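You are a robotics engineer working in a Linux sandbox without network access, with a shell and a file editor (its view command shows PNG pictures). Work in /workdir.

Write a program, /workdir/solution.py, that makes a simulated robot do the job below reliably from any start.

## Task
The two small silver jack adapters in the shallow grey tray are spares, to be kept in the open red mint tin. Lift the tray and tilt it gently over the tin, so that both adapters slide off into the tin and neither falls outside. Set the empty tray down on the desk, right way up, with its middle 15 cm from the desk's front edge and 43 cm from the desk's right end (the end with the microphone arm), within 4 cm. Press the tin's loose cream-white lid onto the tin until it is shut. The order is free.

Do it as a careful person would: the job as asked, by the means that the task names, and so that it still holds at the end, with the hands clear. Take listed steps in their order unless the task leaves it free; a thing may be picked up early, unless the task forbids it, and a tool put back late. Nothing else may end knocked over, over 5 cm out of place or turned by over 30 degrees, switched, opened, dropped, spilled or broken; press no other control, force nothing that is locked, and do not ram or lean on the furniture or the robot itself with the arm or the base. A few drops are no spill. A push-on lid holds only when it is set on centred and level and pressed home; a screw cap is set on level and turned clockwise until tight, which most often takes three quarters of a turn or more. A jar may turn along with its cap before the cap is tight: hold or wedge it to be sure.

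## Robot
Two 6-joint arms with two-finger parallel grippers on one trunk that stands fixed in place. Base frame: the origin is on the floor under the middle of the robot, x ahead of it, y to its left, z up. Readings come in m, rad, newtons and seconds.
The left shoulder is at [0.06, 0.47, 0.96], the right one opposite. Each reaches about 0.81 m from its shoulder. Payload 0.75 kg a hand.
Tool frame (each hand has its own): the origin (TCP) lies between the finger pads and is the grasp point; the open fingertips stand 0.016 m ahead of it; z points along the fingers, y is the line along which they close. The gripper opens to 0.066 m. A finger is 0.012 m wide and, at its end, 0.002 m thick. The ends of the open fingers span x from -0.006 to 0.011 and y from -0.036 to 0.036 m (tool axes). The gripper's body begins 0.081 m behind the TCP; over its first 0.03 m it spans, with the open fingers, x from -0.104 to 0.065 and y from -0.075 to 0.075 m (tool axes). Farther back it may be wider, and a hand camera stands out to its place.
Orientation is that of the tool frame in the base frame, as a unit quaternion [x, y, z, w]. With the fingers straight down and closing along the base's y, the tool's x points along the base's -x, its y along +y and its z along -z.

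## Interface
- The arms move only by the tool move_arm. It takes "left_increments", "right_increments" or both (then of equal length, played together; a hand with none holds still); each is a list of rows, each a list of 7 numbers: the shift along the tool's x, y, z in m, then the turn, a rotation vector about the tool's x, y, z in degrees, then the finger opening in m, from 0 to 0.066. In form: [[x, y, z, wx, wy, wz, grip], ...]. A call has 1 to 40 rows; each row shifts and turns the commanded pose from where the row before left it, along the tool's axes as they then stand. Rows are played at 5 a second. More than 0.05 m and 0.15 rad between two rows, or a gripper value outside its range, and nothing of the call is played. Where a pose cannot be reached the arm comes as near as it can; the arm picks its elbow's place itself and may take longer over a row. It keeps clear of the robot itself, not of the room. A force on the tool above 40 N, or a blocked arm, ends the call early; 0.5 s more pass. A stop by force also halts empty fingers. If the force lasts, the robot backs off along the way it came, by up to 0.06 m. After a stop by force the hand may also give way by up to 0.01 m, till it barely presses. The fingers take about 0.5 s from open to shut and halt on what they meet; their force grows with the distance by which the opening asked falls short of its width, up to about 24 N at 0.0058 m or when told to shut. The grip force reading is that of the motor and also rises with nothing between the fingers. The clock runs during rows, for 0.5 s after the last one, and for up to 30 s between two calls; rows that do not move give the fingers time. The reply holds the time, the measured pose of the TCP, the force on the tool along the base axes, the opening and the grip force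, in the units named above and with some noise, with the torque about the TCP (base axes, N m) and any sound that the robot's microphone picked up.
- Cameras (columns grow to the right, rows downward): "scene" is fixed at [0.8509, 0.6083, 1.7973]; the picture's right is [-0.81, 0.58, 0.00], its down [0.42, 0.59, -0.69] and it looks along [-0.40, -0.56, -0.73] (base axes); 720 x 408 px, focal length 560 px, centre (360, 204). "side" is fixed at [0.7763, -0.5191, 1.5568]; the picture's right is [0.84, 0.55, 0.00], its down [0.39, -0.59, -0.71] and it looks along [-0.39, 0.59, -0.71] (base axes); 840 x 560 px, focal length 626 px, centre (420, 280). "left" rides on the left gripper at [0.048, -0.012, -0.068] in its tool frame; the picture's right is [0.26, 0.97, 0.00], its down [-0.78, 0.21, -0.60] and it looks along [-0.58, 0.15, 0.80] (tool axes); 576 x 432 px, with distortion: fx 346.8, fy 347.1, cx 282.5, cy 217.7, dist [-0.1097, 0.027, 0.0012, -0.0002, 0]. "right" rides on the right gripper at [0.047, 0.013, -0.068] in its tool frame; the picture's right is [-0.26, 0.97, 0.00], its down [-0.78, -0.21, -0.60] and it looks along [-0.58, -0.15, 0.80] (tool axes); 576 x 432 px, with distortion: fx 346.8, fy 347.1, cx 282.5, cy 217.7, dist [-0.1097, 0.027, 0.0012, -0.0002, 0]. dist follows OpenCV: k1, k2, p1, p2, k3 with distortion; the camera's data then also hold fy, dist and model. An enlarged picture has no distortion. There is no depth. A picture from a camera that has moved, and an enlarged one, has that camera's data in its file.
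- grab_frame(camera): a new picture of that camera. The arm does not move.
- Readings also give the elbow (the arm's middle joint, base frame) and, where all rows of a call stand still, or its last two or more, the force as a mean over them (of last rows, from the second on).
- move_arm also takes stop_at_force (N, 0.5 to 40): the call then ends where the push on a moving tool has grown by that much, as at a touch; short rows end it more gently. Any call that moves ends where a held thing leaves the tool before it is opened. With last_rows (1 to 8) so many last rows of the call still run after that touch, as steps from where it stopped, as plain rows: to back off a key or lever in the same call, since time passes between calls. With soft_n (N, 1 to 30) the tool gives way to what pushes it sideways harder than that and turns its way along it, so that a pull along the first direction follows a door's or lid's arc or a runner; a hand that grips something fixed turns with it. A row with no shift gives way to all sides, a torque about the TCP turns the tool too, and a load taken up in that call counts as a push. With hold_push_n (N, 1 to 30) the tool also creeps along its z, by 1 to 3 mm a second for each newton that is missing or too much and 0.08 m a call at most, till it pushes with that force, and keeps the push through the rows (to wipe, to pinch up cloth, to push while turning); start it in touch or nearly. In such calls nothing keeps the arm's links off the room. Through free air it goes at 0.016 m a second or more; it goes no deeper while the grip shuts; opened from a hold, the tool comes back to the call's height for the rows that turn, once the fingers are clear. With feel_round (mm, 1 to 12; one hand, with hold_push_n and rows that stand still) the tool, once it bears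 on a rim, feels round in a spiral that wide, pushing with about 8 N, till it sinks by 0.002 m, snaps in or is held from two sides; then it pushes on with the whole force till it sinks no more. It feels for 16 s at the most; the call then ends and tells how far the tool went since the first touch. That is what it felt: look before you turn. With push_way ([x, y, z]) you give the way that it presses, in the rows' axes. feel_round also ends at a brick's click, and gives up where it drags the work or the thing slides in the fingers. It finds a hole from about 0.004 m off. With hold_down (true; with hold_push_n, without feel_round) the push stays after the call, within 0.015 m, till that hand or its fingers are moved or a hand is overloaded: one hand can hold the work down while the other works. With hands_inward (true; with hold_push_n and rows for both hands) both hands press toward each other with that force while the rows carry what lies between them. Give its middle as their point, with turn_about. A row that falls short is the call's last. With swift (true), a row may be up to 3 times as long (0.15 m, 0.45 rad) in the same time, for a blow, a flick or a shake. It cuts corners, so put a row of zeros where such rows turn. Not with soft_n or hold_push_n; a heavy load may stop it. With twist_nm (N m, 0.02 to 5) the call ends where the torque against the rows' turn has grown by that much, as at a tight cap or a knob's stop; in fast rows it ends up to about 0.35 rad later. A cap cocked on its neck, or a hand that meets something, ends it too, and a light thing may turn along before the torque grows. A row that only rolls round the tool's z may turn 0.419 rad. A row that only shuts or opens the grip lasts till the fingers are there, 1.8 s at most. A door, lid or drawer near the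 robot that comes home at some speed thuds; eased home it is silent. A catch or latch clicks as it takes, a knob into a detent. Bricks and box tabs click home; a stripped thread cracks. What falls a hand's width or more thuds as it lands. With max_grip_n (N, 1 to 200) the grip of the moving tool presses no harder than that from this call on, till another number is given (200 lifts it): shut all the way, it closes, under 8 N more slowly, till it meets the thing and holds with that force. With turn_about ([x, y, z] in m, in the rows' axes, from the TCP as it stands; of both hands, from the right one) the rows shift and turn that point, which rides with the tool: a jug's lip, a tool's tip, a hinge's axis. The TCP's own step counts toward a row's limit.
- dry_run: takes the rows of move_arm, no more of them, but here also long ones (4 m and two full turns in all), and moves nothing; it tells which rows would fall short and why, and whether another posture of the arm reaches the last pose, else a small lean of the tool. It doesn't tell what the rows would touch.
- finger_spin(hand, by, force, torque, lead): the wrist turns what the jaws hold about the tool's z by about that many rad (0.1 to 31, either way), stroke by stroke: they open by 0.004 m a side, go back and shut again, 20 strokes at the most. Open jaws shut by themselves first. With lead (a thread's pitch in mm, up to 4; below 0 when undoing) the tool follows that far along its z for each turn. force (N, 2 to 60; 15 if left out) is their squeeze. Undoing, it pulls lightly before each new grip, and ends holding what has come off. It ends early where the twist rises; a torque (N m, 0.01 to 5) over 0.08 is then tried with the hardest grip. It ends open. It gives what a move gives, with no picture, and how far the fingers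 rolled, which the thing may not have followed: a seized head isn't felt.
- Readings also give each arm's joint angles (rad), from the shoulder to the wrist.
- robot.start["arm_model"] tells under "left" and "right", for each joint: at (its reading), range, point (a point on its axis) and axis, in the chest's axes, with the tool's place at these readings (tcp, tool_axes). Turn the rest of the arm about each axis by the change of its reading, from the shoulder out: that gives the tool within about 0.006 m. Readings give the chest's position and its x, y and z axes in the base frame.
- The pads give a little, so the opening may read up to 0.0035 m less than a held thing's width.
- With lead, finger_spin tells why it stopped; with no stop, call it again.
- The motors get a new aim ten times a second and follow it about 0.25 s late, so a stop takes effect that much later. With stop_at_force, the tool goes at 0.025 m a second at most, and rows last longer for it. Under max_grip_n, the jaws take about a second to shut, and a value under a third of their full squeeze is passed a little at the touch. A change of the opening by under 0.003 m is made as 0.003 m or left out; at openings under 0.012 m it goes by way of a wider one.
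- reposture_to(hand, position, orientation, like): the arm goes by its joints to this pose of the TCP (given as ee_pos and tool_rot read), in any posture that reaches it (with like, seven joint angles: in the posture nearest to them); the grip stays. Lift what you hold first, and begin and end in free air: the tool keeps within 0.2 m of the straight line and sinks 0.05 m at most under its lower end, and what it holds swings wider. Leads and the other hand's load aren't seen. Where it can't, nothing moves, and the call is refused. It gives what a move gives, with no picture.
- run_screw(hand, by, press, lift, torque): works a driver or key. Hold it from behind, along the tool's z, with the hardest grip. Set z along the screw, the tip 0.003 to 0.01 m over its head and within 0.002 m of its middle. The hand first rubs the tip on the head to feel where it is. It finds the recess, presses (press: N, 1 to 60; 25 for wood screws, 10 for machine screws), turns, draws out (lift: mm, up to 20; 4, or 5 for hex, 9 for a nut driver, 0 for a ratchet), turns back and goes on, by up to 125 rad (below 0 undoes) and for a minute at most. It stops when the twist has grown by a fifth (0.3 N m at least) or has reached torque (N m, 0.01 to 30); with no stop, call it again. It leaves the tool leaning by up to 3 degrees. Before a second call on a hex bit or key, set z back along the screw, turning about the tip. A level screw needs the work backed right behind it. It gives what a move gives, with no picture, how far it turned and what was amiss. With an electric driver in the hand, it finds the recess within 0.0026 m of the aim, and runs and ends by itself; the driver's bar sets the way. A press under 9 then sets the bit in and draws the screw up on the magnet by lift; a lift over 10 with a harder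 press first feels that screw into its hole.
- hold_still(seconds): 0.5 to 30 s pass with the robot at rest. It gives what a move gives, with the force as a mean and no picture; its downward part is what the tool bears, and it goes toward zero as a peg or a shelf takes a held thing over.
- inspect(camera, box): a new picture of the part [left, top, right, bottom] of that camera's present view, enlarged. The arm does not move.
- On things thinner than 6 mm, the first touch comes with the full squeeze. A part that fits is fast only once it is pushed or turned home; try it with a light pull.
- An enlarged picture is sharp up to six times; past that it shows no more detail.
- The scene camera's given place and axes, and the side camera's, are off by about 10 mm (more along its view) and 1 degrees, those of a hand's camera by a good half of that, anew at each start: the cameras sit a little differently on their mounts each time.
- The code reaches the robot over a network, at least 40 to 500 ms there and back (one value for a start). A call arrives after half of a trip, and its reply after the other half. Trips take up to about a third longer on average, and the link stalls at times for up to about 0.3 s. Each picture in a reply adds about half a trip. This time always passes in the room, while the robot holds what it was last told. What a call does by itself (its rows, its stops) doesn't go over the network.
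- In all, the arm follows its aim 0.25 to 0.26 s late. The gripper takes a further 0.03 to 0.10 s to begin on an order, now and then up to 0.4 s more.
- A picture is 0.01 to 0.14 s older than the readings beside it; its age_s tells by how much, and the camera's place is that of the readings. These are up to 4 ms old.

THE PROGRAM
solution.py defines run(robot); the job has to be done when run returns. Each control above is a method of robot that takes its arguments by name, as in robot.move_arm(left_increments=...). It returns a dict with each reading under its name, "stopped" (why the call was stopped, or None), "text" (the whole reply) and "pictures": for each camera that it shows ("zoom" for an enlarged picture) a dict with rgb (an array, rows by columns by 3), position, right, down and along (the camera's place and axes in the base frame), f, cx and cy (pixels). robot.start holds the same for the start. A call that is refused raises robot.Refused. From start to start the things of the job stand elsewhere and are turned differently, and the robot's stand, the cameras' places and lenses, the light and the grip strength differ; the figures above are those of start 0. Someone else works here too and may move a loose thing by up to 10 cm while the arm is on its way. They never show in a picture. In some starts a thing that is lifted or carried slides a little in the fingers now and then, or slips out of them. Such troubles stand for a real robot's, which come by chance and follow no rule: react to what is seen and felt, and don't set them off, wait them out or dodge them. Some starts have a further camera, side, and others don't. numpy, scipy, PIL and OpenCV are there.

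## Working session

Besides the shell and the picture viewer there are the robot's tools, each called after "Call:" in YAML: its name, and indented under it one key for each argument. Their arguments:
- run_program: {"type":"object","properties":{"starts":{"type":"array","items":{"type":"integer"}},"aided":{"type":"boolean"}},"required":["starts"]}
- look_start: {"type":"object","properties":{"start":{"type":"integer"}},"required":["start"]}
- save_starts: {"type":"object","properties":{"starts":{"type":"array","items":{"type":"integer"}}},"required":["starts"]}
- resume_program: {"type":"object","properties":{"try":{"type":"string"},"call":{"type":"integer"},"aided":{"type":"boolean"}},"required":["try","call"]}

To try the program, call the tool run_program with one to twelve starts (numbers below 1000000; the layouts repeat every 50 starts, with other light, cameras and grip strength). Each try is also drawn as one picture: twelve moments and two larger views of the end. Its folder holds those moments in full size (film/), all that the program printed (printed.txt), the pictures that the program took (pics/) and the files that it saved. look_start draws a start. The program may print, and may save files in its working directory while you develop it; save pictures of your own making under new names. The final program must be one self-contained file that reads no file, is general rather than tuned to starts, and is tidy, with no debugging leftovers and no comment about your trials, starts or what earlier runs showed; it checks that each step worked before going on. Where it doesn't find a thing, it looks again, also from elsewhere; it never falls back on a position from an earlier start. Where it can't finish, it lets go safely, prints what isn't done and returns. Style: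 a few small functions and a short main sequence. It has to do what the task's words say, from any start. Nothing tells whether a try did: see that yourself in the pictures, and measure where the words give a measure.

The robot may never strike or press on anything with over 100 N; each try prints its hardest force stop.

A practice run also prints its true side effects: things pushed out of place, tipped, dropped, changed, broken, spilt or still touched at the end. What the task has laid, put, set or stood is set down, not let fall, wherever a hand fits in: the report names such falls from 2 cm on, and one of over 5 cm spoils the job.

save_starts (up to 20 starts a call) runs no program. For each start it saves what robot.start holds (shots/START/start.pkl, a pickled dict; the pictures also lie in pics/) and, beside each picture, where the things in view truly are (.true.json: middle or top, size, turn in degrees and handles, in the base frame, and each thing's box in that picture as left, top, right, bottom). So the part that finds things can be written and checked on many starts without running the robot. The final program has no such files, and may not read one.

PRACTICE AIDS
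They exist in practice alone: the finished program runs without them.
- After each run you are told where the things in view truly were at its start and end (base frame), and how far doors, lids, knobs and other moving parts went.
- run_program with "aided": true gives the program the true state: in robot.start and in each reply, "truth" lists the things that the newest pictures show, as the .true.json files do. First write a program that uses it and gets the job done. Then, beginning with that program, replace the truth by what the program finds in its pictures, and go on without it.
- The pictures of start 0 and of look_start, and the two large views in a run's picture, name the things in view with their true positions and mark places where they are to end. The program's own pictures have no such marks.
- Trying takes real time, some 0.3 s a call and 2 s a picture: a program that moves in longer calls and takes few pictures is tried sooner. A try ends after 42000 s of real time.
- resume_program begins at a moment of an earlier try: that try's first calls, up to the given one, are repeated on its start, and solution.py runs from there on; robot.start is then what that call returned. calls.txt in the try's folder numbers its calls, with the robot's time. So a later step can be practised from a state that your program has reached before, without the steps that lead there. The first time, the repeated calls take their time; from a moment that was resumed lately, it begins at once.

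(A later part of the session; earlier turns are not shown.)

```bash
cd /workdir; cat src/e_job.py
```

```text
# ---------------------------------------------------------------- the job

TRAY_GOAL = shift(0.15, 0.43)  # from the desk's front right corner
TRAY_TURN = turn('z', 65)  # how the tray is turned at its goal
WORK = turn('z', 85)  # how the tin is turned while it is filled and shut
POUR_GRASP = pinch(-(TRAY.length - TRAY_WALL) / 2, 0, TRAY_FLOOR + 0.012, -90, -25)
# Views of the desk: its front edge's angle above the camera's axis, and the way from its end.
DESK_VIEWS = ((28, 0.25), (30, 0.23), (26, 0.25), (32, 0.21),
              (28, 0.21), (24, 0.29), (34, 0.23), (30, 0.3))
TILTS = (65, 70, 78, 86, 93, 100, 107, 114, 120)  # the tray's rim holds the adapters back till late
LEANS = (10, 20, 30, 40, 50)
WALLS = (0, 90, 180, 270)


def end_grasp(z, flip, lean, skew=0):
    """A grasp across the tin or its lid, near one end so that the camera sees past it."""
    return turn('z', flip) @ pinch(-0.02, 0, z, skew, lean)


def wall_grasp(shape, thickness, z, wall, flip, lean):
    """A pinch of the wall at the heading wall; on the tin past its middle, to clear the next."""
    across = shape.width if wall % 180 else shape.length
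    past = 0.008 * np.sign(flip) if shape is TIN else 0
    return turn('z', wall) @ pinch((across - thickness) / 2, past, z, flip, lean)


def tipped(angle):
    """The tray tilted toward its lip (the wall at +y), with that at y = 0 and its foot at z = 0."""
    tray = turn('x', -angle)
    low = apply(tray, TRAY.hulls[0])[:, 2].min()
    lip = apply(tray, (0, TRAY.width / 2 - TRAY_WALL, TRAY.height))
    return shift(0, -lip[1], -low) @ tray


def pouring(angle, along=None):
    """The tray's pose in the tin's frame, with the adapter that is due to leave over the opening.

    The one farther from the lip comes to lie on the other and leaves first.
    """
    first, second = along or (0, 0)
    x = first + (second - first) * np.interp(angle, (100, 114), (0.2, 0.8))
    gap = np.interp(angle, (65, 86), (0.032, 0.015))
    return shift(-x, -0.011, TIN.height + gap) @ tipped(angle)


def pour_way(tray, tin, angle):
    """The tray's way from the desk to above the tin; it is tilted by the angle while still low."""
    lip = tray @ inv(tipped(0))
    return [*(LIFT @ lip @ tipped(a) for a in (0, angle / 2, angle)),
            shift(z=0.1) @ lip @ tipped(angle), tin @ pouring(angle)]


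class Job(Handler):
    """The steps of the job. Each raises Trouble unless it worked, and may then be tried again."""

    def __init__(self, robot):
        super().__init__(robot)
        self.faults = Trouble, robot.Refused, ValueError, cv2.error  # a picture may be unusable
        self.goal = None  # the tray's
        self.along = None  # where the adapters were last seen in the tray
        self.tilted = False  # whether pouring has begun
        self.both_in = False  # whether both adapters have been seen in the tin

    @property
    def emptied(self):
        return self.tilted and self.along is None

    @property
    def lid_on_tin(self):
        return self.at['lid'][2, 3] > DESK + 0.03

    # ------------------------------------------------------------ finding the things

    def survey(self):
        """Calibrate the hands' cameras; find the tray and its goal, the lid and the tin."""
        for side, xs in (('right', (0.19, 0.23, 0.15)), ('left', (0.29, 0.25, 0.33))):
            self.arms[side].calibrate(hand(x, -0.21 * SIGN[side], 1.08, -20, 5) for x in xs)
        self.search(self.arms['right'], TRAY, 0.25, shift(0.45, -0.13, DESK) @ TRAY_TURN)
        self.goal = self.measure_desk()
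        self.front = shift(*self.goal[:3, 3]) @ shift(-0.15, 0.115)
        front, arm = self.front[0, 3], self.use('left')
        self.search(arm, LID, 0.2, shift(front + 0.1, 0.15, DESK))
        self.search(arm, TIN, 0.25, shift(front + 0.18, 0.05, DESK))
        self.examine(arm, LID)

    def view_desk(self, corner, pitch, aside, least, slack):
        """The tray and the desk's corner in one view, aimed by where the corner should be."""
        arm, x, y, height = self.use('right'), 0.1, corner[1, 3] + aside, 0.44
        ahead = height * np.tan(np.arctan2(corner[0, 3] - x, height) + np.radians(pitch))
        self.park(arm)
        arm.opening = 0
        arm.move(arm.aimed((x, y, DESK + height), (x + ahead, y, DESK)), rest=3)
        tray, picture = find(arm, TRAY, self.at['tray'], 0.14, least), arm.look()
        if abs(picture.height(tray) - picture.height(shift(z=DESK - 0.005))) > slack:
            raise Trouble('the tray is not seen at the height of the desk')
        return tray, desk_corner(picture, tray)

    def measure_desk(self):
        """The tray's goal, from two views of the desk that agree and a close one of the tray."""
        corner, ways = shift(-0.16, -0.54) @ self.at['tray'], []
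        for limits, view in product(((0.65, 0.013), (0.55, 0.022)), DESK_VIEWS):
            with suppress(Trouble):
                tray, corner = self.view_desk(corner, *view, *limits)
                way = (TRAY_GOAL - inv(corner) @ tray)[:2, 3]
                if any(norm(way - earlier) < 0.012 for earlier in ways):
                    return shift(*self.at['tray'][:2, 3] + way, DESK) @ TRAY_TURN
                self.examine_tray()
                ways.append(way)
        raise Trouble('the tray and the edges of the desk are not seen together')

    def examine_tray(self):
        """See from close by where the tray stands and what lies in it."""
        arm = self.use('right')
        T = facing(self.examine(arm, TRAY), TRAY_TURN)
        self.at['tray'] = facing(self.at['tray'], T)
        self.along = adapters_along(arm.look(TRAY, T, 0.005), T)

    # ------------------------------------------------------------ placing the tray and the tin

    def tray_plans(self):
        """Ways to take the tray to its goal; best by a short wall, where no adapter rolls."""
        way = [LIFT @ LIFT @ self.goal, self.goal]
        for lean, wall, flip in product((20, 35, 50), WALLS, (90, -90)):
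            grasp = wall_grasp(TRAY, TRAY_WALL, TRAY_FLOOR + 0.012, wall, flip, lean)
            yield Plan('right', grasp, TRAY_WALL, way, lean + wall % 180)

    def place_tray(self):
        """Shift the tray until it is seen at its goal."""
        for _ in range(4):
            self.examine_tray()
            miss = inv(self.goal) @ self.at['tray']
            if norm(miss[:2, 3]) < 0.022 and (self.emptied or abs(heading(miss)) < 12):
                return
            self.carry(TRAY, self.tray_plans, 0.01)
        raise Trouble('the tray does not get to its goal')

    def bother(self, tin):
        """How hard it is to fill and shut the tin at a pose: 0 at best, inf if impossible."""
        tin = facing(tin, WORK)
        lid = ON_TIN @ tin @ end_grasp(0.011, 180, 30)
        crowding = max(0.17 - apart(tin, self.at['tray']), 0.115 - apart(tin, self.at['lid']), 0)
        if abs(heading(tin) - heading(WORK)) > 12 or tin[0, 3] < 0.4 or crowding > 0.035:
            return np.inf
        return (600 * crowding + self.strain('left', LIFT @ lid, lid)
                + self.strain('right', *(tin @ pouring(a) @ POUR_GRASP for a in TILTS[1::4])))

    def tin_plans(self):
        """Ways to take the tin, across it or else by a wall, to the place of least bother."""
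        ys = sorted(np.arange(-0.1, 0.07, 0.01), key=abs)
        places = [shift(x, y, DESK) @ WORK for x in (0.43, 0.455) for y in ys]
        bother, work = min(((self.bother(T), T) for T in places), key=lambda pair: pair[0])
        goals = work, work @ turn('z', 180)
        for skew, lean, side, goal in product((0, 12, -12), LEANS, SIGN, goals):
            way, cost = [LIFT @ goal, goal], lean + 2 * abs(skew) + bother
            for flip in (0, 180):
                yield Plan(side, end_grasp(0.052, flip, lean, skew), TIN.width, way, cost)
            for wall, flip in product(WALLS, (90 + skew, -90 + skew)):
                grasp = wall_grasp(TIN, TIN_WALL, 0.062, wall, flip, lean)
                yield Plan(side, grasp, TIN_WALL, way, cost + 40)

    def ready_tin(self):
        """Bring the tin to where both arms reach it well."""
        for _ in range(4):
            if self.bother(self.at['tin']) < 25:
                self.examine(self.use('left'), TIN)
                if self.bother(self.at['tin']) < 25:
                    return
            self.carry(TIN, self.tin_plans)
        raise Trouble('the tin does not get to a good place')

    # ------------------------------------------------------------ pouring

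    def pour_plans(self):
        """The one way to take the tray for pouring."""
        tray, tin = self.at['tray'], facing(self.at['tin'], WORK)
        return [Plan('right', POUR_GRASP, TRAY_WALL, pour_way(tray, tin, TILTS[0]))]

    def pour(self):
        """Tilt the tray over the tin and set it down again."""
        self.ready_tin()
        arm, tin = self.use('right'), facing(self.at['tin'], WORK)
        arm.move(arm.viewpoint(tin @ shift(z=TIN.height / 2)), rest=2)
        tin = level(find(arm, TIN, tin, 0.06))
        _, home = self.take(TRAY, self.pour_plans)
        self.tilted = True
        tin, grasp = self.tilt_tray(home, shift(z=(home - tin)[2, 3] + 0.01) @ tin)
        tin = shift(z=0.02) @ tin
        way = tin @ pouring(TILTS[-1], self.along), *pour_way(home, tin, 90)[::-1]
        arm.follow(*(T @ grasp for T in way))
        arm.put(home @ grasp)

    def adapter_plans(self, place):
        """Ways to take an adapter from the desk to a place."""
        for lean, flip, goal in product(LEANS[:3], (0, 180), (place, place @ turn('z', 180))):
            grasp = turn('z', flip) @ pinch(0, 0, 0.011, 0, lean)
            yield Plan('right', grasp, ADAPTER.width, [LIFT @ goal, goal], lean)

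    def gather(self):
        """Lay adapters that have fallen on the desk back into the tray, side by side."""
        arm = self.use('right')
        for _ in range(2):
            try:
                self.search(arm, ADAPTER, 0.25, self.at['tray'], self.at['tin'])
            except Trouble:
                return
            self.examine_tray()
            place = self.at['tray'] @ shift(np.clip(np.mean(self.along or 0), -0.04, 0.04))
            self.carry(ADAPTER, partial(self.adapter_plans, place))

    def fill_tin(self):
        """Pour until both adapters are seen in the tin, or none is left on the tray or the desk."""
        if self.tilted:
            self.gather()
        self.place_tray()
        if not self.emptied:
            self.pour()
            self.examine_tray()
            self.both_in = self.emptied and self.look_into_tin()
            if not self.both_in:
                raise Trouble('the adapters are not both seen in the tin')

    def watch_tin(self, angle):
        """The tin as the left camera sees it from where a tray with that tilt is not edge-on."""
        arm, near = self.arms['left'], facing(self.at['tin'], WORK)
        eye = (0.24, 0.15, 0.24) if angle < 90 else (0.19, 0.2, 0.21)
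        arm.move(arm.aimed(apply(near, eye), apply(near, (0, -0.025, 0.155))), rest=2)
        tin = find(arm, TIN, near, 0.05)
        if apart(tin, near) > 0.03:
            raise Trouble('the tin has been moved')
        return tin

    def tilt_tray(self, home, tin):
        """Tilt the held tray step by step, each time until the left camera sees it in its place.

        Returns the tin's pose and the grasp on the tray as they then hold for the right arm.
        """
        arm, grasp = self.arms['right'], POUR_GRASP
        self.watch_tin(TILTS[0])
        arm.lift()
        arm.follow(*(T @ grasp for T in pour_way(home, tin, TILTS[0])[1:]))
        for angle in TILTS:
            aim, span = pouring(angle, self.along), 0.03 if angle < 75 else 0.015
            for tolerance in (0.008, 0.01, 0.012, 0.015):
                arm.nudge(tin @ aim @ grasp, speed=0.05 if angle < 80 else 0.025)
                arm.settle(tin @ aim @ grasp, within=0.003)
                seen = self.watch_tin(angle)
                guess = seen @ inv(tin) @ arm.pose @ inv(grasp)
                tray = inv(seen) @ sight(self.arms['left'], TILTED_TRAY, guess, 0.3, span,
                                         turns=(-10, 0, 10, 20), axis='x')
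                tin = shift(*(arm.pose - tin @ tray @ grasp)[:3, 3]) @ tin
                grasp = inv(tin @ tray) @ arm.pose
                if norm((tray - aim)[:3, 3]) < tolerance:
                    break
            else:
                raise Trouble('the tray does not get to its place over the tin')
        return tin, grasp

    def look_into_tin(self):
        """Whether both adapters are seen in the tin from straight above."""
        tin = self.at['tin']
        arm, yaw = (self.use('right'), 0) if tin[1, 3] < 0.02 else (self.use('left'), 180)
        view, both = arm.viewpoint(tin @ shift(z=TIN.height / 2)), False
        arm.opening = OPEN
        arm.move(view, rest=0)
        for aside in (0, 0.01, -0.01):
            camera = shift(*tin[:3, 3] + (aside, 0, 0.22)) @ turn('z', yaw) @ turn('x', 180)
            above = camera @ inv(arm.mount)
            if not both and stretch(arm.side, view, above) < np.inf:
                arm.move(above)
                arm.settle(above, 0.004, 0.01)
                arm.move(rest=2)
                with suppress(Trouble):
                    tin = sight(arm, TIN, tin, 0.5, 0.025)
                    both = holds_two(arm.look(TIN, tin), tin)
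        arm.move(view, rest=0)
        return both

    # ------------------------------------------------------------ shutting the tin

    def lid_plans(self):
        """Ways to take the lid, from the desk or from the tin, to above the tin."""
        above = LIFT @ (self.at['lid'] if self.lid_on_tin else ON_TIN @ self.at['tin'])
        risen = shift(z=(above - self.at['lid'])[2, 3]) @ self.at['lid']
        for lean, flip in product(LEANS, (0, 180)):
            goal = facing(above, WORK) @ turn('z', 180 + flip)
            yield Plan('left', end_grasp(0.011, flip, lean), LID.width, [risen, goal], lean)

    def set_lid(self, plan, T):
        """Set the held lid on the tin, steered by the camera's view of both. Returns its pose."""
        arm, sunk = self.arms['left'], shift(z=(T - self.at['lid'])[2, 3])
        grasp = inv(sight(arm, HELD_LID, arm.pose @ inv(plan.grasp), 0.3, 0.008)) @ arm.pose
        tin, span = sunk @ plan.way[-1] @ inv(LIFT @ ON_TIN), 0.025
        backed_off = tin @ ON_TIN @ shift(z=0.008) @ grasp @ shift(z=-0.02)
        arm.follow(sunk @ plan.way[0] @ grasp, backed_off)
        for _ in range(5):
            arm.move(rest=2)
            lid = sight(arm, HELD_LID, arm.pose @ inv(grasp), 0.3, 0.006)
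            tin = sight(arm, SHADED_TIN, tin, 0.15, span, hidden=apply(lid, AROUND_LID))
            grasp, span = inv(lid) @ arm.pose, 0.008
            goal = tin @ ON_TIN @ shift(z=0.016) @ grasp
            miss = inv(goal @ inv(grasp)) @ lid
            if norm(miss[:2, 3]) < 0.0012 and miss[2, 3] < 0.006 and abs(heading(miss)) < 1.5:
                break
            arm.settle(goal, 0.001, 0.004)
        self.note(TIN, facing(tin, self.at['tin']), self.at['tin'])
        self.at['lid'] = ON_TIN @ self.at['tin']
        return arm.put(shift(z=-0.016) @ goal, within=0.0015) @ inv(grasp)

    def press_lid(self, lid):
        """Press on the lid's middle with the shut fingers."""
        arm = self.arms['left']
        arm.set_fingers(0)
        top = shift(*lid[:3, 3]) @ pinch(0, 0, LID.height + 0.011, -55, 25)
        arm.touch_down(top)
        arm.press()
        arm.settle(LIFT @ top, 0.005, 0.008)

    def shut_tin(self):
        """Set the lid on the tin and press until it snaps; one that lifts the tin is shut."""
        if not self.lid_on_tin:
            self.ready_tin()
            self.both_in = self.both_in or self.look_into_tin()
        self.homes.setdefault('tin', ('left', self.at['tin']))
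        plan, T = self.take(LID, self.lid_plans)
        arm = self.arms['left']
        standing = arm.look()
        arm.lift()
        self.ear.shut = self.lid_on_tin and red_unchanged(standing, arm.look()) > 0.8
        if self.ear.shut:
            arm.put(T @ plan.grasp)
        else:
            self.press_lid(self.set_lid(plan, T))
        if not self.ear.shut:
            raise Trouble('the lid is not heard to snap home')

    def return_plans(self, seen):
        """Ways to take the shut tin to its first place, or else a little short of it or turned."""
        home = reread(self.homes['tin'][1], seen, self.at['lid'])
        for short, angle in product((0, 0.012, 0.024, 0.034), (0, 10, -10, 20, -20)):
            goal = shift(-short) @ home @ turn('z', angle) @ ON_TIN
            way, cost = [LIFT @ goal, goal], 2000 * short + 3 * abs(angle)
            for lean, side, flip in product(LEANS, SIGN, (0, 180)):
                grasp = end_grasp(0.0001 * (lean - 30), flip, lean)  # the pads on the lid's sides
                yield Plan(side, grasp, LID.width, way, cost + lean)

    def tin_at_home(self, distance, angle):
        """Whether the shut tin stands near its first place, for the arm that saw it there."""
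        side, home = self.homes['tin']
        self.examine(self.use(side), LID)
        miss = inv(ON_TIN @ home) @ facing(self.at['lid'], home)
        return norm(miss[:3, 3]) < distance and abs(heading(miss)) < angle

    def return_tin(self):
        """Put the shut tin back where it stood, or as near to that as an arm reaches."""
        if not self.ear.shut:
            self.shut_tin()
        if not self.tin_at_home(0.02, 12):
            self.carry(LID, partial(self.return_plans, self.at['lid']))
            if not (self.ear.shut and self.tin_at_home(0.042, 25)):
                raise Trouble('the tin is not back in its place with its lid shut')

    # ------------------------------------------------------------ trouble

    def attempt(self, step, tries=10):
        """Do a step; after trouble, let go safely and try it anew."""
        for _ in range(tries):
            try:
                step()
                return True
            except self.faults as trouble:
                print(f'Trouble: {trouble}.')
                self.clear()
        return False

    def clear(self):
        """Free both hands and take them off the desk."""
        for arm in self.arms.values():
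            for _ in range(3):
                with suppress(*self.faults):
                    arm.let_go()
                    self.park(arm)
                    break


def run(robot):
    job = Job(robot)
    steps = [(job.survey, 'finding the things'),
             (job.fill_tin, 'pouring the adapters into the tin'),
             (job.place_tray, 'setting the tray down at its goal'),
             (job.shut_tin, 'shutting the tin'),
             (job.return_tin, 'putting the tin back with its lid shut')]
    try:
        while steps and job.attempt(steps[0][0]):
            steps.pop(0)
    finally:
        job.clear()
    if steps:
        print(f'Not done: {", ".join(name for _, name in steps)}.')
    elif job.both_in:
        print('The job is done.')
    else:
        print('All steps are done, but the adapters could not both be made out in the tin.')
```

```bash
cd /workdir; cat src/log.py; cat src/dev.py; cat brief.sh; sed -n 296,312p runs/057_start86/moves.txt
```

```text
import sys,traceback,time
_fit,_marks,_run,_corner,_refine=fit,adapters_along,run,desk_corner,refine
OUT=open('trace.txt','w')
def say(*a): print(TRUTH.get('call'),*a,file=OUT,flush=True)
def mm(v): return ','.join('%.0f'%(x*1000) for x in v)
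def show(T): return mm(T[:3,3])+'/'+','.join('%.0f'%a for a in Rotation.from_matrix(T[:3,:3]).as_euler('xyz',degrees=True))
def fit(picture,shape,guess,span=0.02,turns=(0,),axis='z',sway=0.08,hidden=None):
    T,q=_fit(picture,shape,guess,span,turns,axis,sway,hidden)
    f=sys._getframe(3);tag=f.f_code.co_name if f.f_code.co_name!='find' else f.f_back.f_code.co_name
    name='tilted' if shape is TILTED_TRAY else shape.name
    keep(tag,picture,T=T,shape=name,seen=q,guess=guess,span=span,turns=turns,sway=sway,hidden=hidden,call=TRUTH['call'])
    try: t=true(shape.name);e='E %s/%.0f'%(mm(apply(T,(0,0,shape.height/2))-apply(t,(0,0,shape.height/2))),heading(inv(facing(t,T))@T))
    except Exception: e=''
    say('#%d'%(len(LOG)-1),tag,name,'%.2f'%q,show(T),'G',mm((T-guess)[:3,3]),e)
    return T,q
_fingers=fit_fingers
def fit_fingers(picture,tool,opening):
    T,q=_fingers(picture,tool,opening)
    keep('cal',picture,seen=q,tool=T);say('#%d'%(len(LOG)-1),'cal %.2f'%q,mm((inv(picture.pose)@tool-inv(picture.pose)@T)[:3,3]))
    return T,q
def probe(eye,angle):
    t=eye.robot.grab_frame(camera='left').get('truth')
    if not t: return
    g=lambda n:[x for x in t if x['name']==n]
    if not(g('mint tin') and g('badge blank tray')): return
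    tin=facing(true('tin',t),WORK);tr_=g('badge blank tray')[0];th=tr_['tilt'];c=apply(inv(tin),tr_['centre']);R=turn('x',-th)
    lip=c+apply(R,(0,.0475,.007));low=c[2]+min(apply(R,(0,.05,.007))[2],apply(R,(0,.05,-.007))[2])-.07
    say('POUR',angle,th,'tin',mm(tin[:2,3]),'lip',mm(lip[:2]),'gap',mm([low]),'ad',[mm(apply(inv(tin),x['centre'])) for x in g('jack adapter')])
_bar=spot_adapter
def spot_adapter(picture,near,radius):
    try: T=_bar(picture,near,radius)
    except Trouble: keep('bar',picture);say('#%d'%(len(LOG)-1),'bar none');raise
    keep('bar',picture,T=T,shape='adapter');say('#%d'%(len(LOG)-1),'bar',show(T));return T
def adapters_along(picture,tray):
    m=_marks(picture,tray);keep('marks',picture,T=tray,shape='tray',seen=m[0] if m else 0);say('#%d'%(len(LOG)-1),'marks',m and mm(m));return m
_red=red_unchanged
def red_unchanged(a,b):
    r=_red(a,b);say('red_unchanged %.2f'%r);return r
_rings=holds_two
def holds_two(picture,tin):
    n=_rings(picture,tin);keep('above',picture,T=tin,shape='tin',seen=n);say('#%d'%(len(LOG)-1),'rings',n);return n
_sight=sight
def sight(arm,shape,guess,least,span=0.02,**o):
    if shape is TILTED_TRAY: probe(arm,sys._getframe(1).f_locals['angle'])
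    return _sight(arm,shape,guess,least,span,**o)
def desk_corner(picture,tray):
    keep('desk',picture,T=tray,shape='tray');return _corner(picture,tray)
def wrap(cls,name,after=None):
    f=getattr(cls,name)
    def g(s,*a,**k):
        try: r=f(s,*a,**k)
        except Trouble as t: say(name,'TROUBLE',t);raise
        if after: after(s,r,*a,**k)
        return r
    g.__name__=name;setattr(cls,name,g)
def state():
    return [(n,mm(true(n)[:3,3]),round(heading(true(n)))) for n in('tin','lid') if NAMES[n] in TRUTH['all']]
wrap(Arm,'touch_down',lambda s,r,goal,*a:say('touch',s.side,mm((s.pose-goal)[:3,3]),round(s.reading[s.side+'_contact_force'][2])))
wrap(Arm,'grip',lambda s,r,w:say('grip',s.side,s.width))
wrap(Arm,'press',lambda s,r:say('press',s.reading['stopped']))
MOV=open('moves.txt','w')
def mv(s,r,*a,**k):
    f=sys._getframe(3);n=f.f_code.co_name+'<'+f.f_back.f_code.co_name+'<'+f.f_back.f_back.f_code.co_name
    print(TRUTH['call'],s.side[0],n,'pose',','.join('%.1f'%(x*1000) for x in s.pose[:3,3]),'cmd-pose',mm((s.command-s.pose)[:3,3]),'F',np.round(s.reading[s.side+'_contact_force']).astype(int).tolist(),'q',np.degrees(s.reading[s.side+'_joint angles']).round().astype(int).tolist(),'lag',s.lag.round(1).tolist(),'w',s.width,file=MOV,flush=True)
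wrap(Arm,'move',mv)
wrap(Arm,'anchor',lambda s,r:say('ANCHOR',s.side,mm(s.pose[:3,3]),mm((s.command-s.pose)[:3,3]),sys._getframe(6).f_code.co_name))
_move=Arm.move
def move(s,*poses,**k):
    if s.side=='right' and poses and 'studio desk' in TRUTH['all']:
        P=[s.command,*poses];way=[T for A,B in zip(P,P[1:]) for T in between(A,B,.02)]
        g=cdist(np.vstack([forearm('right',T) for T in way]),MICROPHONE+np.r_[TRUTH['all']['studio desk']['top']]-(.18,.172,0)).min()
        if g<.088: say('MIC',round(g*1000),sys._getframe(1).f_code.co_name)
    return _move(s,*poses,**k)
Arm.move=move
wrap(Job,'take',lambda s,r,shape,p:say('took',shape.name,r[0].side,'lean %.0f'%(180-tilt(r[0].grasp)),'to',show(r[0].way[-1]) if r[0].way else ''))
def deskrel(): return mm(true('tray')[:2,3]-np.array(TRUTH['all']['studio desk']['top'][:2])+[.18,.72]) if 'studio desk' in TRUTH['all'] else ''
wrap(Job,'view_desk',lambda s,r,*a:say('DESK',a[1:],'tray rel',show(inv(r[1])@r[0]),'true',deskrel()))
wrap(Job,'examine_tray',lambda s,r:say('TRAY miss',s.goal is not None and show(inv(s.goal)@s.at['tray']),'true',deskrel()))
wrap(Job,'attempt',lambda s,r,step,*a:say('==== STEP',step.__name__,r,state()))
def lidprobe(s,r,*a):
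    t=s.arms['left'].robot.grab_frame(camera='left').get('truth')
    if t:
        try: say('LIDON',show(inv(facing(true('tin',t),WORK))@facing(true('lid',t),WORK)))
        except Exception: pass
wrap(Job,'set_lid',lidprobe)
wrap(Arm,'play',lambda s,r,*a: r and say('STOP',s.side,'elbow %.0f'%s.joints[2],r[:80]))
def run(robot):
    try: _run(Spy(robot))
    finally: dump()


# ---- dev
import pickle
np.set_printoptions(precision=4,suppress=True,linewidth=200)
LOG=[];TRUTH={}
def show(T): return 'mm %s deg %s'%((T[:3,3]*1000).round(1),Rotation.from_matrix(T[:3,:3]).as_euler('xyz',degrees=True).round(1))
NAMES={'tin':'mint tin','lid':'mint tin lid','tray':'badge blank tray'}
def true(n,truth=None):
    t=[t for t in (truth or TRUTH['all'].values()) if t['name']==NAMES.get(n,n)][0]
    return shift(*(np.array(t['centre'])-[0,0,t['size'][2]/2]))@turn('z',t['yaw'])
class Spy:
    def __init__(s,robot):
        s.robot=robot;s.start=robot.start;s.Refused=robot.Refused;TRUTH['all']={};s.note(robot.start);s.n=0
    def note(s,r):
        for t in r.get('truth') or []: TRUTH['all'][t['name']]=t
        if r.get('truth'): TRUTH['last']=r['truth']
        for k,p in (r.get('pictures') or {}).items(): TRUTH['pic']=p
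        TRUTH['time']=r.get('time_s')
        for line in r.get('text','').split('\n'):
            if 'say' in globals() and any(w in line.lower() for w in ('click','thud','sound','heard','slip')): say('SOUND',line[:200])
    def __getattr__(s,k):
        f=getattr(s.robot,k)
        def g(**a):
            r=f(**a);s.note(r);s.n+=1;TRUTH['call']=s.n;return r
        return g
def keep(tag,picture,**k): LOG.append(dict(tag=tag,pic=TRUTH['pic'],pose=picture.pose,truth=dict(TRUTH['all']),last=TRUTH.get('last'),**k))
def dump():
    for e in LOG: e['pic']=dict(e['pic'],rgb=None,jpg=cv2.imencode('.jpg',e['pic']['rgb'],[cv2.IMWRITE_JPEG_QUALITY,97,cv2.IMWRITE_JPEG_SAMPLING_FACTOR,cv2.IMWRITE_JPEG_SAMPLING_FACTOR_444])[1])
    pickle.dump(LOG,open('log.pkl','wb'))
def tr(robot,names=('mint tin','mint tin lid'),cam='scene'):
    t=robot.grab_frame(camera=cam)['truth']
    print('TRUTH',[(x['name'][-4:],x['centre'],x['yaw'],x['tilt']) for x in t if x['name'] in names]);return t
#!/bin/bash
# brief.sh run [from] [to] [pattern]
awk -v a=${2:-0} -v b=${3:-99999} '$1>=a && $1<=b' runs/$1/trace.txt | grep -E "${4:-took|TROUBLE|STOP|STEP|red_|rings|DESK|TRAY|MIC|LIDON|SOUND}" | cut -c1-140
```

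```bash
cd /workdir; cat src/a_geometry.py; cat src/b_vision.py
```

```text
"""Pour two jack adapters from a tray into a tin, set the tray down and shut the tin.

The arms' readings are some degrees off, so each grasp, the pouring and the lid are steered by
what the hands' cameras see of the things themselves. The main sequence is run, at the end.

Poses are 4 x 4 matrices in the base frame, lengths are in metres and angles in degrees.
A thing's frame lies in the middle of its underside, with x along its length.
"""
import re
from collections import namedtuple
from contextlib import suppress
from functools import partial
from itertools import product

import cv2
import numpy as np
from numpy.linalg import inv, norm
from scipy.ndimage import binary_opening, gaussian_filter1d
from scipy.spatial.distance import cdist
from scipy.spatial.transform import Rotation


class Trouble(Exception):
    """A step did not work."""


# ---------------------------------------------------------------- poses

def frame(rotation=np.eye(3), position=(0, 0, 0)):
    T = np.eye(4)
    T[:3, :3], T[:3, 3] = rotation, position
    return T


def shift(x=0.0, y=0.0, z=0.0):
    return frame(position=(x, y, z))


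def turn(axis, degrees):
    i, j = {'x': (1, 2), 'y': (2, 0), 'z': (0, 1)}[axis]
    c, s, T = np.cos(np.radians(degrees)), np.sin(np.radians(degrees)), np.eye(4)
    T[i, i], T[i, j], T[j, i], T[j, j] = c, -s, s, c
    return T


def twist(vector):
    """The pose of a shift and a rotation vector (rad), given as six numbers."""
    return frame(Rotation.from_rotvec(vector[3:]).as_matrix(), vector[:3])


def apply(T, points):
    return np.asarray(points) @ T[:3, :3].T + T[:3, 3]


def rotation_vector(T):
    return Rotation.from_matrix(T[:3, :3]).as_rotvec()


def heading(T):
    return np.degrees(np.arctan2(T[1, 0], T[0, 0]))


def tilt(T):
    return np.degrees(np.arccos(min(T[2, 2], 1)))


def level(T):
    """A pose with its tilt taken out."""
    return shift(*T[:3, 3]) @ turn('z', heading(T))


def apart(A, B):
    """The level distance between two poses."""
    return norm((A - B)[:2, 3])


def facing(T, like):
    """T or T turned by half a turn, whichever heads more like the other pose."""
    return T if T[:2, 0] @ like[:2, 0] >= 0 else T @ turn('z', 180)


def reread(goal, before, now):
    """A goal shifted by the gap between two readings of a thing, unless that has been moved."""
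    return shift(*(now - before)[:3, 3]) @ goal if apart(before, now) < 0.045 else goal


def hand(x, y, z, yaw=0, lean=0):
    """A tool pose with the fingers down, their tips leaning toward the heading yaw."""
    return shift(x, y, z) @ turn('z', yaw) @ turn('y', 180 - lean)


def pinch(x, y, z, yaw, lean):
    """Like hand, for the point between the pads' ends."""
    return hand(x, y, z, yaw, lean) @ shift(z=-0.012)


def hover(T):
    """The tool pose from which a grasp is begun and to which the hand withdraws."""
    return shift(z=0.035) @ T @ shift(z=-0.02)


def between(A, B, stride):
    """Poses from A (left out) to B, at most a stride apart; a radian counts as 0.22 m."""
    way, swing = (B - A)[:3, 3], rotation_vector(inv(A) @ B)
    count = int(max(norm(way), 0.22 * norm(swing)) / stride) + 1
    return [shift(*way * t) @ A @ twist(np.r_[0, 0, 0, swing * t])
            for t in np.arange(1, count + 1) / count]


# ---------------------------------------------------------------- the things' colours and shapes

def redness(r, g, b):
    return (r - 1.6 * g + 0.6 * np.minimum(b, g)) / (r + 25)


def greyness(r, g, b):
    return (np.minimum(r, b) + 1) / (np.maximum(r, b) + 15)


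def whiteness(r, g, b):
    return np.minimum(r, b) / 255


def woodiness(r, g, b):
    return (r - b) / 255


def darkness(r, g, b):
    return -np.log(r + 40)


def ring(length, width, radius, z):
    """The corner points of a level rectangle with rounded corners."""
    angles = np.radians([a + 90 * k for k in range(4) for a in (0, 30, 60, 90)])
    corners = np.repeat([[1, 1], [-1, 1], [-1, -1], [1, -1]], 4, 0)
    middles = corners * [length / 2 - radius, width / 2 - radius]
    return np.c_[middles + radius * np.c_[np.cos(angles), np.sin(angles)], np.full(16, z)]


def solid(length, width, radius, *levels):
    """The points of a rounded block, from an inset and a height for each of its levels."""
    return np.vstack([ring(length - 2 * inset, width - 2 * inset, radius - inset, z)
                      for inset, z in levels])


def loop(points):
    """The edges from each of the points to the next."""
    return list(zip(points, np.roll(points, -1, 0)))


# A shape stands out by a colour measure along the silhouette of one of its hulls, and along the
# inner edges of its rim. Edges are looked for within ever shorter reaches, in pixels.
# Three weights rank its fits: whole favours those at whose silhouette the colour ends, pull
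# those near the guess, and flat those that lie in the plane of the guess.
Shape = namedtuple('Shape', 'name length width height colour hulls rim whole pull flat reaches',
                   defaults=[[], 0, 0, 0, (12, 8, 5, 3, 3)])
TRAY_WALL, TRAY_FLOOR, TIN_WALL = 0.0025, 0.0035, 0.002
TRAY_TOP = ring(0.15, 0.1, 0.005, 0.014)
TRAY_RIM = loop(ring(0.145, 0.095, 0.003, 0.014))
TIN = Shape('tin', 0.065, 0.05, 0.07, redness, [solid(0.065, 0.05, 0.003, (0, 0), (0, 0.07))])
LID = Shape('lid', 0.068, 0.053, 0.012, whiteness, [ring(0.068, 0.053, 0.003, 0.012)])
ADAPTER = Shape('adapter', 0.046, 0.007, 0.009, greyness, [ring(0.046, 0.008, 0.002, 0.005)])
# The tray has four hulls, since its long and its short outer walls may each be lit or dark.
TRAY = Shape('tray', 0.15, 0.1, 0.014, greyness,
             [np.r_[TRAY_TOP, ring(length, width, 0.005, 0)]
              for length, width in product((0.15, 0.1), (0.1, 0.05))], pull=0.04, flat=1)
TILTED_TRAY = TRAY._replace(
    hulls=[solid(0.15, 0.1, 0.005, (0.001, 0), (0, 0.001), (0, 0.014))],
    rim=TRAY_RIM[11:], whole=0.5, pull=0.1, flat=0, reaches=(24, 16, *TRAY.reaches))
# While the lid is set on, it and the tin are so near that their rounded edges matter.
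SHADED_TIN = TIN._replace(
    hulls=[solid(0.065, 0.05, 0.004, (0, 0), (0, 0.0693), (0.0007, 0.07))],
    rim=loop(ring(0.0604, 0.0454, 0.002, 0.0697)), whole=1)
HELD_LID = LID._replace(
    hulls=[solid(0.068, 0.053, 0.003, (0.0027, 0), (0.0008, 0.0008), (0, 0.0027),
                 (0, 0.0093), (0.0008, 0.0112), (0.0027, 0.012))])
AROUND_LID = solid(0.072, 0.057, 0.003, (0, -0.002), (0, 0.014))


# ---------------------------------------------------------------- fitting shapes to pictures

class Picture:
    """A camera's picture with its lens and its pose."""

    def __init__(self, data):
        self.rgb = cv2.GaussianBlur(data['rgb'].astype(np.float32), (0, 0), 0.7)
        axes = np.array([data['right'], data['down'], data['along']]).T
        self.pose = frame(Rotation.from_matrix(axes).as_matrix(), data['position'])
        self.focal = np.array([data['f'], data.get('fy', data['f'])])
        self.centre = np.array([data['cx'], data['cy']]) - 0.5
        self.distortion = data.get('dist', np.zeros(5))

    def colour(self, measure):
        """The image of a colour measure."""
        return measure(*cv2.split(self.rgb)).astype(np.float32)

    def project(self, points):
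        """The pixels at which points of the base frame appear."""
        x, y, z = np.moveaxis(apply(inv(self.pose), points), -1, 0)
        x, y = np.clip([x, y] / np.maximum(z, 1e-6), -1.5, 1.5)
        k1, k2, p1, p2, _ = self.distortion
        r = x * x + y * y
        gain = 1 + k1 * r + k2 * r * r + 2 * (p1 * y + p2 * x)
        return np.stack([x * gain + p2 * r, y * gain + p1 * r], -1) * self.focal + self.centre

    def scale(self, T):
        """Pixels per metre at a pose."""
        return self.focal[0] / max((inv(self.pose) @ T)[2, 3], 0.05)

    def height(self, T):
        """How high the camera is above the plane of a pose."""
        return (inv(T) @ self.pose)[2, 3]


def sample(image, pixels):
    """The image's values at a grid of pixels; NaN outside the image."""
    return cv2.remap(image, pixels.astype(np.float32), None, cv2.INTER_LINEAR,
                     borderValue=(np.nan,) * 3)


def overhead(picture, measure, plane, xs, ys):
    """A colour measure as seen from above on a plane, with a row for each x."""
    grid = np.stack([*np.meshgrid(xs, ys, indexing='ij'), np.zeros((len(xs), len(ys)))], -1)
    return sample(picture.colour(measure), picture.project(apply(plane, grid)))


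def silhouette(picture, hull, T):
    """The edges that bound a hull in the picture, as pairs of points in its own frame."""
    pixels = picture.project(apply(T, hull)).astype(np.float32)
    return loop(hull[cv2.convexHull(pixels, returnPoints=False).ravel()])


def outline(picture, hull, rim, T):
    return silhouette(picture, hull, T) + rim


def tray_edges(picture, T):
    """Where the tray's foot and its bright rim may stand out."""
    foot = [(a, b) for a, b in silhouette(picture, TRAY.hulls[0], T) if a[2] + b[2] == 0]
    return foot + outline(picture, TRAY_TOP, TRAY_RIM, T)


def finger_edges(opening):
    """The edges of both fingers' ends that a hand's camera sees, in the tool frame."""
    corners = np.array([[10.7, 9.3, -1.1], [6.2, 1.9, 18.9], [6.2, -0.1, 18.9],
                        [-3.4, -0.1, 18.9], [-10.8, 1.9, -1.1]]) / 1000 + [0, opening / 2, 0]
    edges = [(corners[i + 1], corners[i]) for i in (0, 2, 3)]
    return edges + [(b * [1, -1, 1], a * [1, -1, 1]) for a, b in edges]


def trace(picture, edges, T, spacing):
    """Points along the edges and the outward normal of each in the picture."""
    points, ways = [], []
    for a, b in edges:
        count = round(norm(b - a) / spacing)
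        points += [a + (b - a) * (k + 0.5) / count for k in range(count)]
        ways += [b - a] * count
    points, ways = np.array(points), np.array(ways)
    way = picture.project(apply(T, points + 0.01 * ways)) - picture.project(apply(T, points))
    return points, way[:, ::-1] * [1, -1] / (norm(way, axis=1, keepdims=True) + 1e-9)


def scan(picture, image, edges, T, span, spacing):
    """For several depths: the best contrast across the edges within the span, and its pose."""
    steps = np.linspace(-span, span, 17)
    points, normals = trace(picture, edges, T, spacing)
    normals = normals * max(0.1 * span * picture.scale(T), 2)
    for depth in np.linspace(-1.2 * span, 1.2 * span, 7):
        shifts = np.array(list(product(steps, steps, [depth]))) @ picture.pose[:3, :3].T
        pixels = picture.project(apply(T, points) + shifts[:, None])
        contrast = sample(image, pixels - normals) - sample(image, pixels + normals)
        scores = np.clip(np.nan_to_num(contrast), -0.2, 0.2).mean(1)
        yield scores.max(), shift(*shifts[scores.argmax()]) @ T


def best_poses(scans, count):
    """The poses with the highest contrasts in some scans."""
    found = [pair for pairs in scans for pair in pairs]
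    return [T for _, T in sorted(found, key=lambda pair: -pair[0])[:count]]


def nearest_edges(image, pixels, normals, reach):
    """Where the image falls most steeply along each normal, and how far to trust that."""
    steps = np.arange(-reach - 3, reach + 3.1, 0.5)
    profiles = sample(image, pixels[:, None] + steps[:, None] * normals[:, None])
    slopes = np.nan_to_num(-2 * gaussian_filter1d(profiles, 1.5, order=1, mode='nearest'))
    k = 6 + np.argmax(slopes[:, 6:-6] * (1 - 0.4 * (steps[6:-6] / reach) ** 2), 1)
    a, b, c = (slopes[np.arange(len(k)), k + i] for i in (-1, 0, 1))
    offsets = steps[k] + np.clip(0.25 * (a - c) / np.minimum(a - 2 * b + c, -1e-9), -0.5, 0.5)
    return pixels + offsets[:, None] * normals, (b > 0.015) * np.clip(b / 0.05, 0, 1)


def refine(picture, image, edges_at, T, spacing, leeway, reaches=TIN.reaches):
    """Fit a pose to the image's edges. Returns it and the share of edge points that agree."""
    def misfit(x):
        return ((picture.project(apply(T @ twist(x), points)) - found) * normals).sum(1)

    prior, x = np.diag(np.array(leeway) ** -2.0), np.zeros(6)
    for reach in reaches:
        points, normals = trace(picture, edges_at(T @ twist(x)), T @ twist(x), spacing)
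        pixels = picture.project(apply(T @ twist(x), points))
        found, trust = nearest_edges(image, pixels, normals, reach)
        for _ in range(4):
            r = misfit(x)
            J = np.array([(misfit(x + 1e-5 * e) - r) / 1e-5 for e in np.eye(6)])
            weighted = J * trust / (1 + (4 * r / reach) ** 2) ** 2 / (reach / 2) ** 2
            x = x - np.linalg.solve(weighted @ J.T + prior, weighted @ r + prior @ x)
    return T @ twist(x), np.mean(trust / (1 + (misfit(x) / 1.5) ** 4))


def wholeness(picture, image, shape, T):
    """From -1 to 1: how far the shape's colour ends at its silhouette."""
    points, normals = trace(picture, silhouette(picture, shape.hulls[0], T), T, shape.length / 48)
    steps = np.array([-1.5, 1.5, 3, 5, 7, 9])[:, None, None] / 1000 * picture.scale(T)
    inside, *outside = sample(image, picture.project(apply(T, points)) + steps * normals)
    return np.clip(np.nan_to_num(inside - np.fmax.reduce(outside)) / 0.15, -1, 1).mean()


def fit(picture, shape, guess, span=0.02, turns=(0,), axis='z', sway=0.08, hidden=None):
    """The pose of a shape near a guess, and the share of its outline that is seen there.

    The guess is shifted by up to the span, turned about the axis by each of the turns and
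    swayed by about that many rad. What lies behind the hull of the hidden points is left out.
    """
    image, spacing = picture.colour(shape.colour), shape.length / 12
    leeway, fits = (0.03, 0.03, 0.03, sway, sway, sway), []
    if hidden is not None:
        cv2.fillConvexPoly(image, cv2.convexHull(np.int32(picture.project(hidden))), np.nan)
    for hull in shape.hulls:
        edges_at = partial(outline, picture, hull, shape.rim)
        scans = (scan(picture, image, edges_at(T), T, span, spacing)
                 for T in (guess @ turn(axis, angle) for angle in turns))
        fits += [refine(picture, image, edges_at, T, spacing / 4, leeway, shape.reaches)
                 for T in best_poses(scans, 4 + 3 * len(turns[:4]))]
    if shape is TRAY:
        image, edges_at = picture.colour(whiteness), partial(tray_edges, picture)
        fits = [refine(picture, image, edges_at, T, spacing / 4, leeway, reaches)
                for T, _ in fits for reaches in (shape.reaches, shape.reaches[2:])]
    merits = [seen + shape.whole * wholeness(picture, image, shape, T)
              - shape.pull * (norm((T - guess)[:3, 3]) / span) ** 2
              - shape.flat * ((picture.height(T) - picture.height(guess)) / 0.06) ** 2
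              for T, seen in fits]
    return fits[np.argmax(merits)]


def fit_fingers(picture, tool, opening):
    """The tool's pose as its own camera sees it, and the share of the fingers' edges seen."""
    image, edges = picture.colour(darkness), finger_edges(opening)
    scans = (scan(picture, image, edges, shift(*depth * picture.pose[:3, 2]) @ tool, 0.016, 0.002)
             for depth in (-0.022, 0, 0.022))
    leeway = 0.005, 0.005, 0.008, 0.006, 0.006, 0.008
    fits = [refine(picture, image, lambda T: edges, T, 0.001, leeway)
            for T in best_poses(scans, 3)]
    return max(fits, key=lambda pair: pair[1])


# ---------------------------------------------------------------- spotting things in pictures

def standing_out(image, cell, shape, ray, angle):
    """For each cell of an overhead image: how a shape there, seen along a ray, stands out."""
    hull, grid = shape.hulls[0], np.mgrid[-40:41, -40:41]
    leaning = np.outer(hull[:, 2] - hull[:, 2].mean(), ray / ray[2])
    corners = apply(turn('z', angle), hull) - leaning
    polygon = cv2.convexHull(np.int32(corners[:, 1::-1] / cell + 40.5))
    inside = cv2.fillConvexPoly(np.zeros((81, 81)), polygon, 1)
    rim = cv2.dilate(inside, np.ones((9, 9))) - inside
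    x, y = np.tensordot(turn('z', -angle)[:2, :2] / [[shape.length], [shape.width]], grid, 1)
    masks = [inside] + [rim * (a > np.abs(b)) for a, b in ((x, y), (-x, y), (y, x), (-y, x))]
    middle, *sides = (cv2.filter2D(image, -1, mask / mask.sum()) for mask in masks)
    return 2 * middle - np.mean(sides, 0) - np.max(sides, 0)


def spots(picture, shape, near, radius, cell=0.003):
    """The likeliest poses of a shape that stands in the plane of near, within a radius of it."""
    steps = np.arange(-radius - 0.1, radius + 0.1, cell)
    plane = shift(*near[:3, 3]) @ shift(z=shape.hulls[0][:, 2].mean())
    image = overhead(picture, shape.colour, plane, steps, steps)
    way = np.hypot(steps[:, None], steps) / radius
    free = ~np.isnan(image) & (way < 1)
    image = np.nan_to_num(image, nan=np.nanmedian(np.r_[image.ravel(), 0]))
    ray, peaks = (plane - picture.pose)[:3, 3], {}
    scores = np.array([standing_out(image, cell, shape, ray, a) for a in range(0, 180, 10)])
    while len(peaks) < 3 and np.max(free * scores) > 0:
        k, i, j = np.unravel_index(np.argmax(free * scores), scores.shape)
        peaks[steps[i], steps[j], 10 * k] = scores[k, i, j] * (1 - 0.3 * way[i, j] ** 2)
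        free &= np.hypot(steps[:, None] - steps[i], steps - steps[j]) > 0.8 * shape.length
    return [shift(*near[:3, 3]) @ shift(x, y) @ turn('z', angle)
            for x, y, angle in sorted(peaks, key=peaks.get, reverse=True)]


def spot_adapter(picture, near, radius):
    """The pose of a small bright bar that has bare wood all round it, within a radius of near."""
    steps, origin = np.arange(-radius - 0.04, radius + 0.04, 0.001), shift(*near[:3, 3])
    plane = origin @ shift(z=0.005)
    image, wood = (np.nan_to_num(overhead(picture, measure, plane, steps, steps))
                   for measure in (ADAPTER.colour, woodiness))
    bars = np.uint8(cv2.morphologyEx(image, cv2.MORPH_TOPHAT, np.ones((21, 21))) > 0.15)
    bars = cv2.morphologyEx(bars, cv2.MORPH_CLOSE, np.ones((5, 5)))
    for contour in cv2.findContours(bars, cv2.RETR_EXTERNAL, cv2.CHAIN_APPROX_NONE)[0]:
        middle, sides, angle = cv2.minAreaRect(contour)
        y, x = steps[0] + 0.001 * np.array(middle)
        if 27 < max(sides) < 56 and 5 < min(sides) < 14 and np.hypot(x, y) < radius:
            box = np.int32(cv2.boxPoints((middle, np.add(sides, 16), angle)))
            rim = cv2.polylines(np.zeros_like(bars), [box], True, 1) > 0
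            inside = cv2.fillPoly(np.zeros_like(bars), [contour], 1) > 0
            bare = (wood[rim] > 0.2) & (image[rim] < 0.64)
            if np.percentile(image[inside], 80) > 0.68 and bare.mean() > 0.75:
                angle = 90 * (sides[0] > sides[1]) - angle
                return facing(origin @ shift(x, y) @ turn('z', angle), near)
    raise Trouble('no adapter is seen on the desk')


def desk_corner(picture, tray):
    """The desk's front right corner, x pointing away, seen in the plane that the tray lies on."""
    xs, ys, edges = np.arange(-0.35, -0.04, 0.002), np.arange(-0.35, 0.1, 0.002), []
    for angle in np.arange(-9, 9.1, 0.5):
        plane = tray @ turn('z', angle - heading(tray))
        light = overhead(picture, lambda r, g, b: np.log(g + 10), plane, xs, ys)
        wood = overhead(picture, woodiness, plane, xs, ys) > 0.2
        rise = np.nan_to_num((light[4:] - light[:-4]) * wood[4:]).mean(1)
        edges.append((rise.max(), plane @ shift(xs[2 + rise.argmax()])))
    rise, front = max(edges, key=lambda edge: edge[0])
    xs, ys = np.arange(0.01, 0.035, 0.002), np.arange(-0.75, 0, 0.002)
    strip = overhead(picture, redness, front, xs, ys).mean(0)
    on_desk = binary_opening(strip > 0.55 * np.percentile(np.nan_to_num(strip), 90), np.ones(5))
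    end = on_desk.argmax()
    if rise < 0.33 or end < 6 or np.isnan(strip[end - 6]):
        raise Trouble('the edges of the desk are not seen')
    return front @ shift(y=ys[end] - 0.014)  # the wood's colour ends short of the desk's end


def adapters_along(picture, tray):
    """The x of the adapter toward the tray's -y and of the other one; None if it is empty."""
    xs, ys = np.arange(-0.066, 0.066, 0.001), np.arange(-0.046, 0.046, 0.001)
    image = np.nan_to_num(overhead(picture, darkness, tray @ shift(z=0.008), xs, ys))
    lines = np.uint8(cv2.morphologyEx(image, cv2.MORPH_TOPHAT, np.ones((9, 9))) > 0.13)
    blob = cv2.morphologyEx(lines, cv2.MORPH_CLOSE, np.ones((9, 9)), borderValue=0)
    blob = cv2.morphologyEx(blob, cv2.MORPH_OPEN, np.ones((5, 5)), borderValue=0)
    x = xs[np.nonzero(blob.T)[1]]
    return [half.mean() for half in np.array_split(x, 2)] if len(x) > 80 else None


def holds_two(picture, tin):
    """Whether there are more narrow dark marks on the tin's floor than one adapter can cover."""
    xs, ys = np.linspace(-0.029, 0.029, 59), np.linspace(-0.021, 0.021, 43)
    image = overhead(picture, lambda r, g, b: -np.log(b + 25), tin @ shift(z=0.005), xs, ys)
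    disc = cv2.getStructuringElement(cv2.MORPH_ELLIPSE, (11, 11))
    marks = cv2.morphologyEx(np.pad(np.nan_to_num(image), 11), cv2.MORPH_TOPHAT, disc) > 0.4
    bars = (np.int32(cv2.boxPoints(((30.5, 30.5), (12, 52), angle))) for angle in range(0, 180, 5))
    return all(marks.sum() - cv2.filter2D(1.0 * marks, -1, cover).max() > 25
               for cover in (cv2.fillConvexPoly(np.zeros((61, 61)), bar, 1) for bar in bars))


def red_unchanged(before, after):
    """The share of a picture's red pixels that are about as bright in a later one."""
    change = np.log((after.rgb[..., 0] + 10) / (before.rgb[..., 0] + 10))
    return np.mean(np.abs(change[before.colour(redness) > 0.3]) < 0.3)
```

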